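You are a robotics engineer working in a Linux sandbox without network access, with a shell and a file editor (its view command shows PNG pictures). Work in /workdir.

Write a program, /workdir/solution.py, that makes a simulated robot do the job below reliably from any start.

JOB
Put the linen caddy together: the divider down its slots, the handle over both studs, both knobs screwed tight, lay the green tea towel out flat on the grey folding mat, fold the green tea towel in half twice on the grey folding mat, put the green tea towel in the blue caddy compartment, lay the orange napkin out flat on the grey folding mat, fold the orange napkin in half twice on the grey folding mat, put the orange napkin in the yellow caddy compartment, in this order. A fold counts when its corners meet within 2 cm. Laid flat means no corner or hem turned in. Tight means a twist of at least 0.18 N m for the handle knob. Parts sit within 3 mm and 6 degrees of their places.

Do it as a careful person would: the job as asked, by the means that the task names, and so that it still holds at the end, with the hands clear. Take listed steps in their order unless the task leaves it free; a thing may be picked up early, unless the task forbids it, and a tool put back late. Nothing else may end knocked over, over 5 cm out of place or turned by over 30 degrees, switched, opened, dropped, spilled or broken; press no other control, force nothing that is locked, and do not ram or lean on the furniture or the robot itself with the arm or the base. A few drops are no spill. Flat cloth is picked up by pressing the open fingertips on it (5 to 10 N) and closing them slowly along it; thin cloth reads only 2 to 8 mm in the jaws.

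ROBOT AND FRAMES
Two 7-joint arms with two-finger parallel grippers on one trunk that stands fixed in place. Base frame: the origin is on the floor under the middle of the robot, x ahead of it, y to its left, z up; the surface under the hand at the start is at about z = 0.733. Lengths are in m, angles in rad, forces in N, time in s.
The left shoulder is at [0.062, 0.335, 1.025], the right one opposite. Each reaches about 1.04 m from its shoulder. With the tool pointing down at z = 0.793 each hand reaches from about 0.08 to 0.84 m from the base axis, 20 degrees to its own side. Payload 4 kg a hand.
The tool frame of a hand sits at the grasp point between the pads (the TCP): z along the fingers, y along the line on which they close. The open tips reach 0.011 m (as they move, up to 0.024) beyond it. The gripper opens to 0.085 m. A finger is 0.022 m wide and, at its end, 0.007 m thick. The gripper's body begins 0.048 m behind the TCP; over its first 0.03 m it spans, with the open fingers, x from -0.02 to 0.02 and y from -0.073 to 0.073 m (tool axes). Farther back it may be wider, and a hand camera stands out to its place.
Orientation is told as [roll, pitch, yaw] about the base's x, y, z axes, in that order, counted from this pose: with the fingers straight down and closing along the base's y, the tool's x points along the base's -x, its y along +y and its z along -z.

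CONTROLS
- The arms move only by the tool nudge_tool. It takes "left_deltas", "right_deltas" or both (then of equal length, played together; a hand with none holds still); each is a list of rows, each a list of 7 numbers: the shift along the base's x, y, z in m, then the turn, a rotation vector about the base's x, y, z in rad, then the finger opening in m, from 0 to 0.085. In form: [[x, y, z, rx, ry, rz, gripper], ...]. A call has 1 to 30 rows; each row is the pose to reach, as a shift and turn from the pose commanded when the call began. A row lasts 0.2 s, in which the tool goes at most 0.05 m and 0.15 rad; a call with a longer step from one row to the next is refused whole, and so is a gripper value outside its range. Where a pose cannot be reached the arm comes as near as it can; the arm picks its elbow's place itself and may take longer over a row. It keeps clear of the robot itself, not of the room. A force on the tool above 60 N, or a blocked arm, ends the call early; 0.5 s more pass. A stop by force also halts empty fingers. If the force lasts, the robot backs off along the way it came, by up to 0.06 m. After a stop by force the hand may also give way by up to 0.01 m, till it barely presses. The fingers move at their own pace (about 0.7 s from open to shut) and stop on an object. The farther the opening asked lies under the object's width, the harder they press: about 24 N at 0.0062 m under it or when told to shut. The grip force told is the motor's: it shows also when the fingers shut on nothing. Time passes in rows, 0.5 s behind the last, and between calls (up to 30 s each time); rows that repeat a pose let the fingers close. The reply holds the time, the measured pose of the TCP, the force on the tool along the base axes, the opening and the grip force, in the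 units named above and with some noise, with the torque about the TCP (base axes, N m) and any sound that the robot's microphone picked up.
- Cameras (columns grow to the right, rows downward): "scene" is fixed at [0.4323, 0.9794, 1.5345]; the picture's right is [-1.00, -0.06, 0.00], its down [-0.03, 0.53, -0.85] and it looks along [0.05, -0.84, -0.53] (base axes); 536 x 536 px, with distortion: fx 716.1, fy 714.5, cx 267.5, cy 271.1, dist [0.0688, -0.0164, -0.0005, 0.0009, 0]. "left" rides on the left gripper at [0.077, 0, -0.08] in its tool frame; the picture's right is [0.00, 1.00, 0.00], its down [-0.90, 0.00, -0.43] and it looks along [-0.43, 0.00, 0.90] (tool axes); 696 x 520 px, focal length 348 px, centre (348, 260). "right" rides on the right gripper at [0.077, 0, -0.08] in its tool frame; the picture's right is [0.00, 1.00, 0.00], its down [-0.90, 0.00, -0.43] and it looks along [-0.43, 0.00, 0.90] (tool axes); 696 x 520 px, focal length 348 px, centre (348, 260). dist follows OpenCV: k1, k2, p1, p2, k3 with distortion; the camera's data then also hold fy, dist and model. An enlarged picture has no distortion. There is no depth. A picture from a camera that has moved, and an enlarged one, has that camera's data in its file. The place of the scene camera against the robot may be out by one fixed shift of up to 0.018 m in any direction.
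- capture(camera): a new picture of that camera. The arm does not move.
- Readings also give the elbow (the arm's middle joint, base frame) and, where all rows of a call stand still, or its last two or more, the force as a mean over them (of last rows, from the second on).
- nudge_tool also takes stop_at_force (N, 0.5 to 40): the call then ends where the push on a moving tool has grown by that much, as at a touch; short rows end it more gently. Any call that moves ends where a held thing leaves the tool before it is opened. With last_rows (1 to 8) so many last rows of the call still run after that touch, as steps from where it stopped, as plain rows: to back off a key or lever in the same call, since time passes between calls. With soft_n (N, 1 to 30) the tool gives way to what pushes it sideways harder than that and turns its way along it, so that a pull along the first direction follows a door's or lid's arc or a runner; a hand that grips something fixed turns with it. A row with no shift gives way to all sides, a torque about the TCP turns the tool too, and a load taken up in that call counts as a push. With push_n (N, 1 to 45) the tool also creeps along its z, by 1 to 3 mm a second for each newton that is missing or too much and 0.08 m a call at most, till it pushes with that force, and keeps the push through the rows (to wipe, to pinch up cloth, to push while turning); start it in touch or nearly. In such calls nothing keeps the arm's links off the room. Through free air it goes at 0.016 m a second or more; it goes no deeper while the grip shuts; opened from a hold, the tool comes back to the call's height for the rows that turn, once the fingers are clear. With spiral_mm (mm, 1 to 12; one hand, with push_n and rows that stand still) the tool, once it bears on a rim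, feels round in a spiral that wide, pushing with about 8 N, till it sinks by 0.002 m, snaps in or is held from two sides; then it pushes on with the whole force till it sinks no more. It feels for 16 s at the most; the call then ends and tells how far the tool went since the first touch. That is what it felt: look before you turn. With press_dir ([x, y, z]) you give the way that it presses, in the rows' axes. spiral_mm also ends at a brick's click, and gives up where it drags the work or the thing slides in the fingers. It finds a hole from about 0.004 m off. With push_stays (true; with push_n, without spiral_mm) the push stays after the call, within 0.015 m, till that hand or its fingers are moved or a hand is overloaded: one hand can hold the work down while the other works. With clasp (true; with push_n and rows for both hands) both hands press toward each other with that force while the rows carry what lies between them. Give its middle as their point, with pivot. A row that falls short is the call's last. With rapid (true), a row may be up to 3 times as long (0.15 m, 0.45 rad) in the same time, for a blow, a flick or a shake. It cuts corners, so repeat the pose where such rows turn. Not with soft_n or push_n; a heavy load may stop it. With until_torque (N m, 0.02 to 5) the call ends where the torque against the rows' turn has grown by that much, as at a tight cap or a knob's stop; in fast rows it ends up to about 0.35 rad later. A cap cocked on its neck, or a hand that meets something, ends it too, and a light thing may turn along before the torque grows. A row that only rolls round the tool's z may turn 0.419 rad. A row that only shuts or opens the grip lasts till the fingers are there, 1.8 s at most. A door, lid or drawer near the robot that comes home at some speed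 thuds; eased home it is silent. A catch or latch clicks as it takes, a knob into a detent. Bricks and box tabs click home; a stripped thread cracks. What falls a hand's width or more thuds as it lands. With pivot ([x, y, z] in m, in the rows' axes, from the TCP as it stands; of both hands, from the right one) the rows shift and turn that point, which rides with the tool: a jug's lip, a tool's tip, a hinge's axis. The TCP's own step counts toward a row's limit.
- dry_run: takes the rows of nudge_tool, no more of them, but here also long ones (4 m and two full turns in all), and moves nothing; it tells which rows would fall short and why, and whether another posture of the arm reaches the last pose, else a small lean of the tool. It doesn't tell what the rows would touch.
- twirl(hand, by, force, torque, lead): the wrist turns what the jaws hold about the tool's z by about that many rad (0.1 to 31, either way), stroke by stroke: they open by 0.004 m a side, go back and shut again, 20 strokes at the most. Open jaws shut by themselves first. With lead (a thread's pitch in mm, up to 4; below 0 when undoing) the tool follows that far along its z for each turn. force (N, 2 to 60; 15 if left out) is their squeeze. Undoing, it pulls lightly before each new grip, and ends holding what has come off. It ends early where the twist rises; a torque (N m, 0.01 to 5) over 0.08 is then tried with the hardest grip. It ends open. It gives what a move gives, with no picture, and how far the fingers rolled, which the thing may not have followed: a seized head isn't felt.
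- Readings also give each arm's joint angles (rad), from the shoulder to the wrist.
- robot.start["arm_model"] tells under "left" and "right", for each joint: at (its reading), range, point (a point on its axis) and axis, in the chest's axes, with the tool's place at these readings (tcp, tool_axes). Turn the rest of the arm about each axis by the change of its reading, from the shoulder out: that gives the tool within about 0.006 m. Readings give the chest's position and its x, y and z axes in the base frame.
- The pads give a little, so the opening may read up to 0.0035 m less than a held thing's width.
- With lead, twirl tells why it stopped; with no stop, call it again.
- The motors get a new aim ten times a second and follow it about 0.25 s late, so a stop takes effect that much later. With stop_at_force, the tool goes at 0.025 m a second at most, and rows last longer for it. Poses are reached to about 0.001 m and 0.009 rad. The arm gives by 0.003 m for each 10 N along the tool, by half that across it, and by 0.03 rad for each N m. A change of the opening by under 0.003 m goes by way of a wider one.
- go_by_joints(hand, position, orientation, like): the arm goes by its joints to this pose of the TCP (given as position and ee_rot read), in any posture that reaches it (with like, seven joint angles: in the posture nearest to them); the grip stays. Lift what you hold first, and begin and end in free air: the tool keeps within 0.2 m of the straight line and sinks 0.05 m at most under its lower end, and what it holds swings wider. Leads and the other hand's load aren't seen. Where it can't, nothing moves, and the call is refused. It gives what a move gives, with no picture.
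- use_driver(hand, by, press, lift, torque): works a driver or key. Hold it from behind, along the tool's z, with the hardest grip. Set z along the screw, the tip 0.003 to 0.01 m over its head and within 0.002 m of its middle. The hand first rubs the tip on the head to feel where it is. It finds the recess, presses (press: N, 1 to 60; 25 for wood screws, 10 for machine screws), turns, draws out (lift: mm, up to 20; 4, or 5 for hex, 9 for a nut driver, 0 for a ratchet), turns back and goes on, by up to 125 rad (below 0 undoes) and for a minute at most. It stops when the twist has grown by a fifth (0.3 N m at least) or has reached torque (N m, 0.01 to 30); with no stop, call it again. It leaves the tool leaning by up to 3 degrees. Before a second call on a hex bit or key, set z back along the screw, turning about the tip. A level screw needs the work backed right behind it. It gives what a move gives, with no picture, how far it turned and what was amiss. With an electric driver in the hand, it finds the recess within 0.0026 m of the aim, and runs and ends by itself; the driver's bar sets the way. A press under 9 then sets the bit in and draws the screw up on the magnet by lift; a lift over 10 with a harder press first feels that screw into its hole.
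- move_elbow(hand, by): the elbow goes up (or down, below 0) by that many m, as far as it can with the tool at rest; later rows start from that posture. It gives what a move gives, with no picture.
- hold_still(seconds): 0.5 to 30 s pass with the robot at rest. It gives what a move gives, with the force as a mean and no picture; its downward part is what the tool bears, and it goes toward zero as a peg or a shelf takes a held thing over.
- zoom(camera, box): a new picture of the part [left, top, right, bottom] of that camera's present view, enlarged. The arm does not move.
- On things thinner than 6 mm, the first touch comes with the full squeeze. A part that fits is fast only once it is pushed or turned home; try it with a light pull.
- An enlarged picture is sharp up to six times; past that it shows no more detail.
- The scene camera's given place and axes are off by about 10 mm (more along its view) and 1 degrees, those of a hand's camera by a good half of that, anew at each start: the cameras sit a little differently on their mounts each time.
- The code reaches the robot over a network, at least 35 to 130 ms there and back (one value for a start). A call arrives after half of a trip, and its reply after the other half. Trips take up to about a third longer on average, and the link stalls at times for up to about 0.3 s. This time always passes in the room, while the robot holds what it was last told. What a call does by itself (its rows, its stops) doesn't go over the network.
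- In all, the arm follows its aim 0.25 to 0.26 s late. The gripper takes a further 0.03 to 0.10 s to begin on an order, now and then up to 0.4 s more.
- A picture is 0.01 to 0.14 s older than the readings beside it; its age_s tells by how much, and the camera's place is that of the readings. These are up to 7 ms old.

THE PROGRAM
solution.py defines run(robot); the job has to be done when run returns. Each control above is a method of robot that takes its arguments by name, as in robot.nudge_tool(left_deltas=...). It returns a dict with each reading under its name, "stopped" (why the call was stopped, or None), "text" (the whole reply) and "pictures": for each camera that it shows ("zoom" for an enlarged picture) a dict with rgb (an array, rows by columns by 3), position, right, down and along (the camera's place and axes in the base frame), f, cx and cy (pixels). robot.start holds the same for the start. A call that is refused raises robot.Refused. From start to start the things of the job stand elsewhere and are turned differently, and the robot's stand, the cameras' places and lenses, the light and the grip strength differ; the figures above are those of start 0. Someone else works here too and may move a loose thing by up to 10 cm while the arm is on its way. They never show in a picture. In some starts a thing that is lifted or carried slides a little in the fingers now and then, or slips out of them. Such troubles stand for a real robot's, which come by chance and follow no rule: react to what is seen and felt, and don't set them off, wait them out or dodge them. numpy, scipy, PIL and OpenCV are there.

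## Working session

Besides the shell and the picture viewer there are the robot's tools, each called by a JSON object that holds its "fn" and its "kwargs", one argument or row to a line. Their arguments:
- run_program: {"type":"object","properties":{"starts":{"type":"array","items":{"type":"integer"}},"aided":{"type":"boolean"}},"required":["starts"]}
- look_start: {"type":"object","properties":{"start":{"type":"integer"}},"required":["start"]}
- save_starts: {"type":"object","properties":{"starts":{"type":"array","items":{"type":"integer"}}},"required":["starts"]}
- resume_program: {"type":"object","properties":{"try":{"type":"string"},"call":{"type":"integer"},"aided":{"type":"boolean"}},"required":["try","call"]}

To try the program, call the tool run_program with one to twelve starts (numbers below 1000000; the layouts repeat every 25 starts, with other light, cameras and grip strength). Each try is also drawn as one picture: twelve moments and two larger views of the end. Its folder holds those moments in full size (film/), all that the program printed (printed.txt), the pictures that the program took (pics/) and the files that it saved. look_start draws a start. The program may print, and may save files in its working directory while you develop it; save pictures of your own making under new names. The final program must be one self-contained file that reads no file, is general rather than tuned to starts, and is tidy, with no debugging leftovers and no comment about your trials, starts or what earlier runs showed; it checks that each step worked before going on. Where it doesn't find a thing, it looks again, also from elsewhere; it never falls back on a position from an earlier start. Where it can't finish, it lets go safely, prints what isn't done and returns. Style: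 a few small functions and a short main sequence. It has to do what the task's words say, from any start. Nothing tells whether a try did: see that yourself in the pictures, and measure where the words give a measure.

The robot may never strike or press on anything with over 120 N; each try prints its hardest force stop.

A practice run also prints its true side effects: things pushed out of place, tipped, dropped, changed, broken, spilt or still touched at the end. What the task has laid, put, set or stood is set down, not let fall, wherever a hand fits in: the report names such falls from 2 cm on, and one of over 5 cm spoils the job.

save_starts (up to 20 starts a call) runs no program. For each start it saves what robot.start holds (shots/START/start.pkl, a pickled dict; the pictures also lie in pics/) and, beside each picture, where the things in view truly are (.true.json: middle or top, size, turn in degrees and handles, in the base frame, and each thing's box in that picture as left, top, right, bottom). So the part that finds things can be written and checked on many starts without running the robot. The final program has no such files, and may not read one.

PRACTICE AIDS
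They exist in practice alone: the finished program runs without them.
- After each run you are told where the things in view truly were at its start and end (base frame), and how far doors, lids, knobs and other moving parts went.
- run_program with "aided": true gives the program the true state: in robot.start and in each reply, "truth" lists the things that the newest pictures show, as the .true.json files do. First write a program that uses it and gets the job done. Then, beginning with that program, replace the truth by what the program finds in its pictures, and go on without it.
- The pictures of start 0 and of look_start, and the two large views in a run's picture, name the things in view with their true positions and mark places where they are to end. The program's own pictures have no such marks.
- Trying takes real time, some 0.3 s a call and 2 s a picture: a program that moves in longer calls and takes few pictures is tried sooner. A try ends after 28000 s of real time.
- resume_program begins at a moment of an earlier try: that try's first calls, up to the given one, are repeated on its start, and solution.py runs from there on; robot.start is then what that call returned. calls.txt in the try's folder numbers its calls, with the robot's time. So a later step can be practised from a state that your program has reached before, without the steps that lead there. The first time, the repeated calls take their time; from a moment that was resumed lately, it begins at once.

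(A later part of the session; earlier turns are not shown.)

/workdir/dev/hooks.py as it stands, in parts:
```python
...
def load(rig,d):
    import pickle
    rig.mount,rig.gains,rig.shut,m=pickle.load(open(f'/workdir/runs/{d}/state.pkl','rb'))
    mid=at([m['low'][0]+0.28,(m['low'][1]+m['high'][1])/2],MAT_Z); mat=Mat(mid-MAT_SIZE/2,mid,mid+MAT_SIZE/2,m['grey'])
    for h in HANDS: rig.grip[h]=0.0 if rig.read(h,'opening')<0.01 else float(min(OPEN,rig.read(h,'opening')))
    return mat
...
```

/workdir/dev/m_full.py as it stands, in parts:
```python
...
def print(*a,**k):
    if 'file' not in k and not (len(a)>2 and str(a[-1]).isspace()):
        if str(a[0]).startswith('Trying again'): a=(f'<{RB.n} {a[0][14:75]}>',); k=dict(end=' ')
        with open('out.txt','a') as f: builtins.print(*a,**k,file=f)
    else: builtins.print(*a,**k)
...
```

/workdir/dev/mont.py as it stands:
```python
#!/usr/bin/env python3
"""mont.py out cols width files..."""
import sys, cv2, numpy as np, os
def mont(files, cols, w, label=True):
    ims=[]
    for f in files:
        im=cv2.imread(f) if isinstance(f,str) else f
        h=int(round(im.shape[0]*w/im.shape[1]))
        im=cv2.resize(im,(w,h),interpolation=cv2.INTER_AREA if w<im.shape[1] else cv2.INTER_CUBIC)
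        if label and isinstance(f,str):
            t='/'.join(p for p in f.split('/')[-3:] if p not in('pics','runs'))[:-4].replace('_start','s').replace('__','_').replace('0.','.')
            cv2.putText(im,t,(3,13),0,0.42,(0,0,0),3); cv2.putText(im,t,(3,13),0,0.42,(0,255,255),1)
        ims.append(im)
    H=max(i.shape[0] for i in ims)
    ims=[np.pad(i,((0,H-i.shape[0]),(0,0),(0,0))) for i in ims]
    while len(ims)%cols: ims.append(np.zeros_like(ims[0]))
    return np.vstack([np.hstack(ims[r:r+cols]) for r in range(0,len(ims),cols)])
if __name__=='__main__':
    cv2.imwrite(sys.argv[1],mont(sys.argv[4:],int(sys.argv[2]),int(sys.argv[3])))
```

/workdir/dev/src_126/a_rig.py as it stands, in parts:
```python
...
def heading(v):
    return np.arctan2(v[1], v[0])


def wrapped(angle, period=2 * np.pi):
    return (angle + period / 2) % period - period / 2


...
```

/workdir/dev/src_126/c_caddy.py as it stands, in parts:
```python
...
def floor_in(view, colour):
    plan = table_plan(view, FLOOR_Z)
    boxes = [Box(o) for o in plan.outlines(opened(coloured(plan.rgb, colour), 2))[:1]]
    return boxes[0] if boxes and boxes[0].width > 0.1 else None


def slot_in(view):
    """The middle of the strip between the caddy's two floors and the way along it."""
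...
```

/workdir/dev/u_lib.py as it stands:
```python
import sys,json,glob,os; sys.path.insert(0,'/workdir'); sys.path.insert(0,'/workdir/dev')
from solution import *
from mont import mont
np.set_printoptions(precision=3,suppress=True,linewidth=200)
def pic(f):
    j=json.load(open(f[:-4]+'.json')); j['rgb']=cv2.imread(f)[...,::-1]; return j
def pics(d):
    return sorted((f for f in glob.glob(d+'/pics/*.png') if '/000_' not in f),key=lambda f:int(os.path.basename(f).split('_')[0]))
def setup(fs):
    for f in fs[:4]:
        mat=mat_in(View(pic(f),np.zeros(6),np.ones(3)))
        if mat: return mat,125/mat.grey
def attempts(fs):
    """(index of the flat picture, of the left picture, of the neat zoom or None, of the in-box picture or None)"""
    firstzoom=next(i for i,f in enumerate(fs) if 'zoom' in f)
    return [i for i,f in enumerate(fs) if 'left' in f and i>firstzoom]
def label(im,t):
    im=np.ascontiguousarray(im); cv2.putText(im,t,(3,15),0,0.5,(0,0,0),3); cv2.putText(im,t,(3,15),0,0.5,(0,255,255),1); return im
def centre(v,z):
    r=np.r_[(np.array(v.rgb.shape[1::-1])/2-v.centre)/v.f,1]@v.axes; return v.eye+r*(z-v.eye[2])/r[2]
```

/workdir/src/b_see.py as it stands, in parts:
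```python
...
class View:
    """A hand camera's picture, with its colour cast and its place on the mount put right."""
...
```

View /workdir/view/a.png

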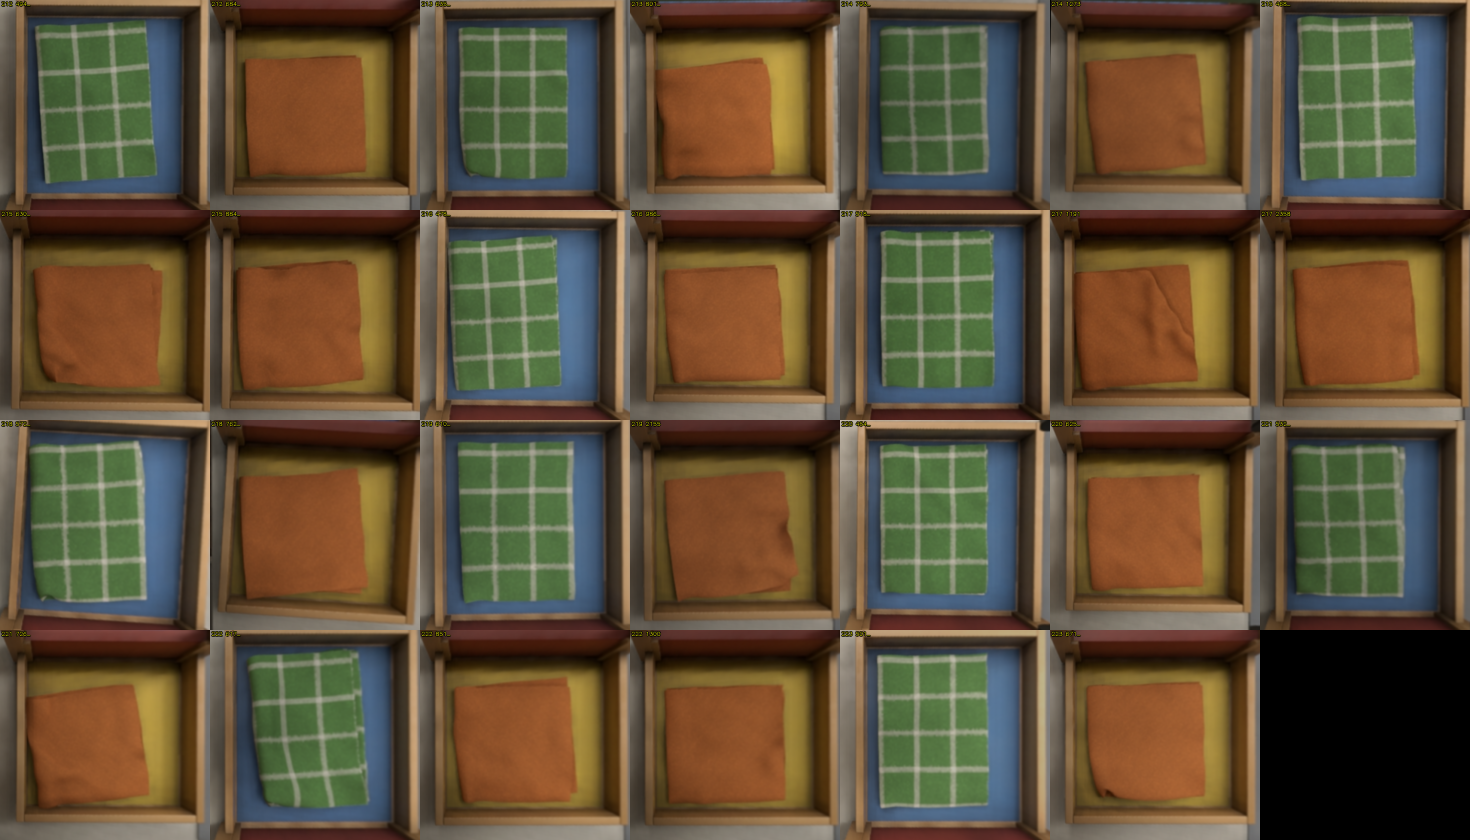

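```bash
cd /workdir && python dev/u_flat.py 126; grep -n -i "force\|stop" runs/126_start214/calls.txt | head -5 | cut -c1-200; sed -n 1200,1203p runs/126_start214/calls.txt
cat > dev/u_caddy.py <<'E'
from u_lib import *
for a in sys.argv[1:]:
    d=f'/workdir/runs/{a[:3]}_start{a[4:]}'
    fs=pics(d); mat,g=setup(fs); out=[]
    for f in fs:
        e=json.load(open(f[:-4]+'.json'))['position']; n=os.path.basename(f).split('_')[0]
        if 'right' in f and e[1]<mat.low[1]+0.01 and 1.01<e[2]<1.035 and abs(e[0]-mat.middle[0]-.01)<.03 and int(n)<420: out.append(f'{n}:stud({e[0]*1000:.0f},{e[1]*1000:.0f})')
        if 'right' in f and e[1]<mat.low[1]-0.05 and 1.10<e[2]<1.13:
            v=View(pic(f),np.zeros(6),g); s=slot_in(v); b=floor_in(v,'blue'); y=floor_in(v,'yellow')
            if b and b.length>0.24: out.append(f'{n}:B({b.middle[0]*1000:.0f},{b.middle[1]*1000:.0f},{np.degrees(wrapped(heading(b.along),np.pi/2)):.0f})')
            elif y: out.append(f'{n}:Y({y.middle[0]*1000:.0f},{y.middle[1]*1000:.0f})')
    print(a,*out)
E
python dev/u_caddy.py 126_218 126_213 125_205 126_215
```

```text
214 green k17 S10.6
1200 2785.7 s nudge_tool
1201 2790.2 s nudge_tool
1202 2795.2 s nudge_tool
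1203 2796.1 s nudge_tool
126_218 048:Y(678,-594) 050:stud(563,-722) 052:stud(563,-489) 097:Y(678,-594) 102:Y(678,-594) 104:stud(563,-720) 107:stud(563,-489) 143:Y(679,-594) 145:stud(564,-721) 186:Y(681,-619) 188:stud(560,-740) 224:Y(681,-627) 226:stud(572,-514) 549:Y(718,-628) 739:Y(676,-627)
126_213 049:Y(715,-538) 051:stud(614,-657) 056:stud(609,-424) 081:Y(715,-538) 084:stud(611,-656) 086:stud(609,-425) 195:Y(716,-538) 197:stud(610,-661) 199:stud(609,-427) 222:Y(716,-553) 224:stud(613,-670) 228:stud(613,-438) 263:Y(716,-553) 267:Y(716,-553) 269:stud(612,-670) 273:stud(611,-438) 295:Y(716,-553) 297:stud(610,-669) 299:stud(610,-438) 338:Y(717,-553) 340:stud(610,-672) 375:Y(718,-554) 377:stud(612,-437) 612:Y(746,-552) 778:Y(719,-555)
125_205 052:Y(663,-540) 054:stud(557,-652) 056:stud(558,-415) 113:Y(663,-538) 115:stud(559,-652) 117:stud(558,-414) 158:Y(665,-539) 160:stud(558,-650) 197:Y(667,-543) 199:stud(562,-422) 574:Y(698,-542) 767:Y(674,-544)
126_215 049:B(362,-598,0) 099:B(364,-599,0) 104:B(363,-599,0) 156:Y(621,-600) 191:Y(621,-602) 446:B(367,-606,-1) 608:Y(615,-607) 862:Y(615,-607)
```

View /workdir/view/b.png

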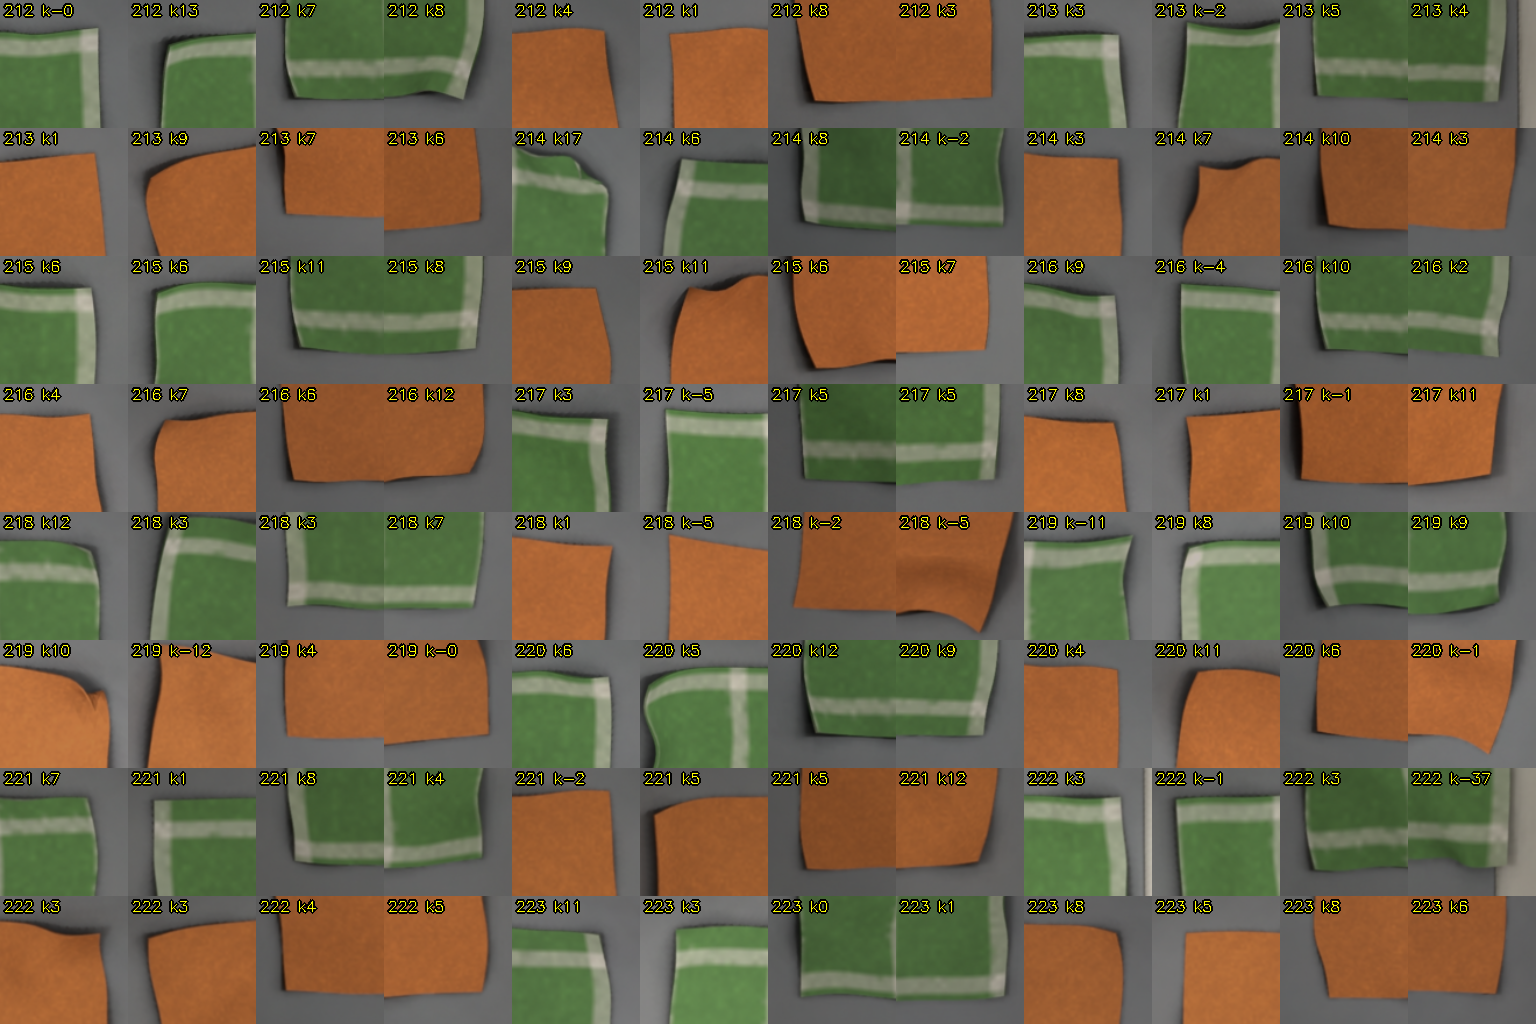

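```bash
cd /workdir && cat > dev/u_calls.py <<'E'
import sys
a,lo,hi=sys.argv[1],int(sys.argv[2]),int(sys.argv[3]); L=[l.split() for l in open(f'/workdir/runs/{a[:3]}_start{a[4:]}/calls.txt')]
print(a,' '.join(f"{l[0]}{'' if l[3]=='nudge_tool' else l[3][:3].upper()}:{float(l[1])-float(p[1]):.1f}" for p,l in zip(L[lo-2:],L[lo-1:hi])),'t=',L[lo][1],L[hi-1][1])
E
python dev/u_calls.py 126_218 140 226; python dev/u_calls.py 126_213 196 225;  python dev/u_calls.py 126_221 140 270; for s in 218 221; do ls runs/126_start$s/pics | grep png | sort -n | sed -n 30,62p | sed 's/_right.png//' | tr '\n' ' '; echo; done; ls runs/126_start218/film; cat runs/126_start218/pics/145_right.json | tr -d ' \n' | cut -c1-400
```

```text
126_218 140:1.4 141:1.0 142:0.8 143:1.8 144:1.0 145:0.8 146:1.8 147:2.1 148:3.6 149:0.8 150:2.5 151:1.3 152:1.0 153:2.9 154CAP:0.1 155:2.5 156CAP:0.1 157:1.3 158CAP:0.1 159:3.0 160CAP:0.2 161:2.5 162CAP:0.1 163:2.0 164:0.8 165:0.8 166:2.6 167:0.8 168:0.8 169:1.2 170:3.3 171:1.3 172:3.6 173:0.9 174:1.2 175:1.6 176:17.9 177:0.8 178:1.5 179:1.2 180:0.8 181:1.2 182TWI:62.1 183TWI:71.7 184TWI:48.8 185:3.6 186CAP:0.1 187:3.4 188CAP:0.1 189:2.7 190CAP:0.1 191:3.0 192CAP:0.1 193:3.3 194CAP:0.1 195:2.3 196:2.6 197:1.2 198:4.0 199:1.3 200:3.5 201:0.8 202:1.1 203:0.8 204:0.9 205:1.6 206:1.0 207:1.5 208:1.0 209:1.2 210TWI:62.5 211TWI:72.7 212TWI:48.7 213:1.4 214:1.0 215:1.4 216:1.0 217:1.0 218:3.9 219CAP:0.1 220:1.8 221CAP:0.1 222:3.6 223:1.4 224:1.6 225:2.4 226:3.6 t= 241.4 748.1
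126_213 196:2.6 197CAP:0.1 198:4.9 199CAP:0.1 200:1.5 201:0.8 202:2.7 203:0.8 204:1.2 205:3.9 206:0.8 207:1.0 208:4.4 209:6.6 210:6.6 211:0.9 212:1.9 213:1.2 214:0.8 215:1.3 216:0.8 217:2.7 218:0.9 219:2.7 220:0.8 221:2.7 222:6.6 223:1.4 224CAP:0.1 225:3.4 t= 329.1 392.6
126_221 140:2.5 141:1.2 142:0.9 143:3.6 144CAP:0.0 145:3.3 146CAP:0.0 147:1.3 148CAP:0.1 149:2.8 150CAP:0.1 151:3.2 152CAP:0.1 153:2.4 154:2.3 155:0.8 156:0.7 157:0.8 158:1.2 159:3.0 160:1.3 161:3.5 162:0.8 163:1.7 164:1.6 165:0.9 166:1.6 167:1.0 168:0.7 169:1.2 170TWI:62.4 171TWI:71.6 172TWI:48.5 173:3.4 174CAP:0.1 175:2.6 176CAP:0.0 177:1.7 178CAP:0.1 179:2.5 180CAP:0.1 181:3.1 182CAP:0.1 183:3.2 184CAP:0.1 185:3.9 186CAP:0.0 187:4.0 188CAP:0.1 189:3.8 190CAP:0.1 191:3.2 192CAP:0.1 193:3.3 194CAP:0.0 195:3.5 196CAP:0.0 197:4.0 198:6.6 199:1.2 200:6.6 201:3.9 202:2.7 203:2.5 204:1.2 205:1.7 206:3.5 207CAP:0.1 208:3.3 209CAP:0.1 210:2.4 211CAP:0.1 212:3.7 213:2.3 214:1.1 215:1.0 216:3.4 217:2.9 218:1.0 219:1.0 220:2.7 221CAP:0.1 222:2.6 223CAP:0.1 224:3.3 225CAP:0.0 226:2.5 227CAP:0.0 228:2.6 229CAP:0.1 230:2.5 231CAP:0.0 232:2.8 233:0.8 234:2.3 235:0.8 236:1.2 237:3.0 238:1.9 239:3.4 240:1.6 241:0.9 242:0.8 243:0.8 244:1.7 245:17.8 246:0.9 247:1.5 248:0.9 249:0.8 250:1.2 251TWI:62.1 252TWI:71.8 253TWI:48.3 254:1.2 255:1.0 256:1.2 257:1.0 258:1.0 259:3.7 260CAP:0.0 261:2.3 262CAP:0.0 263:2.8 264:2.0 265:1.6 266:2.4 267:4.2 268:4.1 269:1.2 270:1.1 t= 267.1 860.4
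107 109 112 141 143 145 147 150 184 186 188 190 193 222 224 226 228 230 259 261 273 293 307 333 345 369 371 372_zoom.png 375 376_zoom.png 379 380_zoom.png 390 
102 105 107 109 112 140 142 144 146 149 174 177 179 181 183 210 212 214 216 218 220 222 224 227 229 231 233 245 247 249 260 262 264 
00_0s.png
01_44s.png
02_84s.png
03_126s.png
04_179s.png
05_257s.png
06_602s.png
07_893s.png
08_1163s.png
09_1369s.png
10_1606s.png
11_1834s.png
{"position":[0.5635,-0.7206,1.0323],"right":[-1.0,0.0028,-0.0046],"down":[0.0006,0.9046,0.4263],"along":[0.0054,0.4263,-0.9046],"f":348.4,"cx":348.0,"cy":260.0,"age_s":0.046}
```

```bash
cd /workdir && python dev/u_calls.py 126_218 118 154; python dev/u_calls.py 126_213 160 200; python dev/u_calls.py 126_221 110 145; python dev/u_calls.py 126_222 60 260 | sed 's/ [0-9]*:/ /g'; python dev/mont.py view/a.png 3 500 runs/126_start218/film/05_257s.png runs/126_start218/pics/145_right.png runs/126_start218/pics/188_right.png
```

```text
126_218 118:1.5 119CAP:0.1 120:2.9 121CAP:0.1 122:2.7 123CAP:0.1 124:1.9 125:0.8 126:0.9 127:2.4 128:0.8 129:0.8 130:0.8 131:1.3 132:3.2 133:1.2 134:3.9 135:0.8 136:1.1 137:0.8 138:0.8 139:1.6 140:1.4 141:1.0 142:0.8 143:1.8 144:1.0 145:0.8 146:1.8 147:2.1 148:3.6 149:0.8 150:2.5 151:1.3 152:1.0 153:2.9 154CAP:0.1 t= 210.1 261.9
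126_213 160:1.0 161:6.6 162:2.0 163CAP:0.1 164:3.4 165CAP:0.1 166:2.1 167CAP:0.1 168:2.7 169CAP:0.1 170:3.3 171CAP:0.1 172:6.8 173:0.8 174CAP:0.1 175:6.9 176CAP:0.1 177:3.7 178:6.6 179:2.0 180:6.6 181:3.4 182:2.9 183:3.2 184:1.2 185:1.1 186:5.4 187CAP:0.1 188:2.7 189CAP:0.1 190:1.4 191CAP:0.1 192:1.0 193CAP:0.1 194:1.9 195CAP:0.2 196:2.6 197CAP:0.1 198:4.9 199CAP:0.1 200:1.5 t= 254.0 335.6
126_221 110:1.1 111:2.6 112:6.5 113:1.0 114CAP:0.1 115:3.2 116CAP:0.1 117:1.3 118CAP:0.0 119:3.4 120CAP:0.1 121:3.3 122CAP:0.0 123:2.1 124:1.5 125:2.4 126:1.1 127:3.2 128:1.3 129:0.8 130:0.7 131:1.0 132:1.6 133:17.2 134:0.9 135:1.4 136:17.2 137:0.9 138:3.6 139:0.8 140:2.5 141:1.2 142:0.9 143:3.6 144CAP:0.0 145:3.3 t= 186.7 274.9
126_222 1.6 0.9 0.8 0.7 0.8 2.1 6.6 6.5 0.8 2.4 1.1 1.0 1.1 0.8 2.4 0.8 2.6 0.7 2.5 6.5 1.5 81CAP:0.1 2.6 83CAP:0.0 2.6 85CAP:0.0 2.5 87CAP:0.0 1.7 89CAP:0.0 2.6 91CAP:0.0 2.6 93CAP:0.0 7.5 2.5 96CAP:0.1 1.5 0.7 0.8 0.7 2.6 1.1 3.7 0.8 0.7 0.8 2.8 0.9 1.7 1.0 1.2 0.9 1.4 0.9 1.8 0.9 1.6 1.0 0.8 1.4 1.0 1.4 0.9 0.8 0.7 1.5 0.9 1.7 0.9 1.3 0.9 1.6 1.1 0.7 0.7 0.8 1.3 1.1 1.5 0.9 1.5 1.2 0.7 1.6 1.1 0.8 0.7 0.7 1.7 1.1 0.8 1.5 1.0 1.4 1.2 0.7 0.7 0.8 1.6 0.9 1.5 3.7 0.7 2.4 1.0 1.1 6.5 3.2 169CAP:0.0 2.6 171CAP:0.1 1.2 173CAP:0.1 1.8 175CAP:0.1 2.3 177CAP:0.1 6.6 2.5 180CAP:0.1 1.5 0.7 0.8 0.7 2.6 0.7 1.1 3.6 0.7 0.8 2.7 0.9 0.7 0.8 0.7 1.5 1.0 0.7 0.8 0.7 1.6 0.9 0.8 1.3 0.9 1.9 0.9 1.2 1.0 0.7 0.8 1.6 1.0 0.8 1.5 0.9 1.6 1.0 0.7 1.6 0.9 0.9 1.8 0.9 0.8 0.7 0.8 1.0 1.0 0.7 0.8 1.5 1.1 1.5 0.9 0.8 1.2 1.2 1.5 1.1 0.9 0.7 0.7 1.6 1.1 1.2 1.0 0.7 0.8 1.5 1.1 0.8 0.7 0.8 1.5 1.0 0.7 0.8 1.4 3.5 t= 97.3 366.5
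```

```bash
cd /workdir; ls; wc -l solution.py src/*.py; diff -rq src dev/src_126; cat dev/build.sh; python3 -m py_compile solution.py && echo ok; nproc
```

```text
__pycache__
dev
pics
runs
shots
solution.py
src
start0
view
  1609 solution.py
   282 src/a_rig.py
   120 src/b_see.py
   426 src/c_caddy.py
   510 src/d_cloth.py
   200 src/e_fold.py
    71 src/z_main.py
  3218 total
#!/bin/bash
# build.sh [devmain.py] : concatenates src into solution.py (with the dev main if given)
cd /workdir
cat src/[a-y]_*.py > solution.py
[ -f src/z_main.py ] && cat src/z_main.py >> solution.py
[ -n "$1" ] && cat dev/hooks.py $1 >> solution.py
python -m py_compile solution.py
ok
2
```

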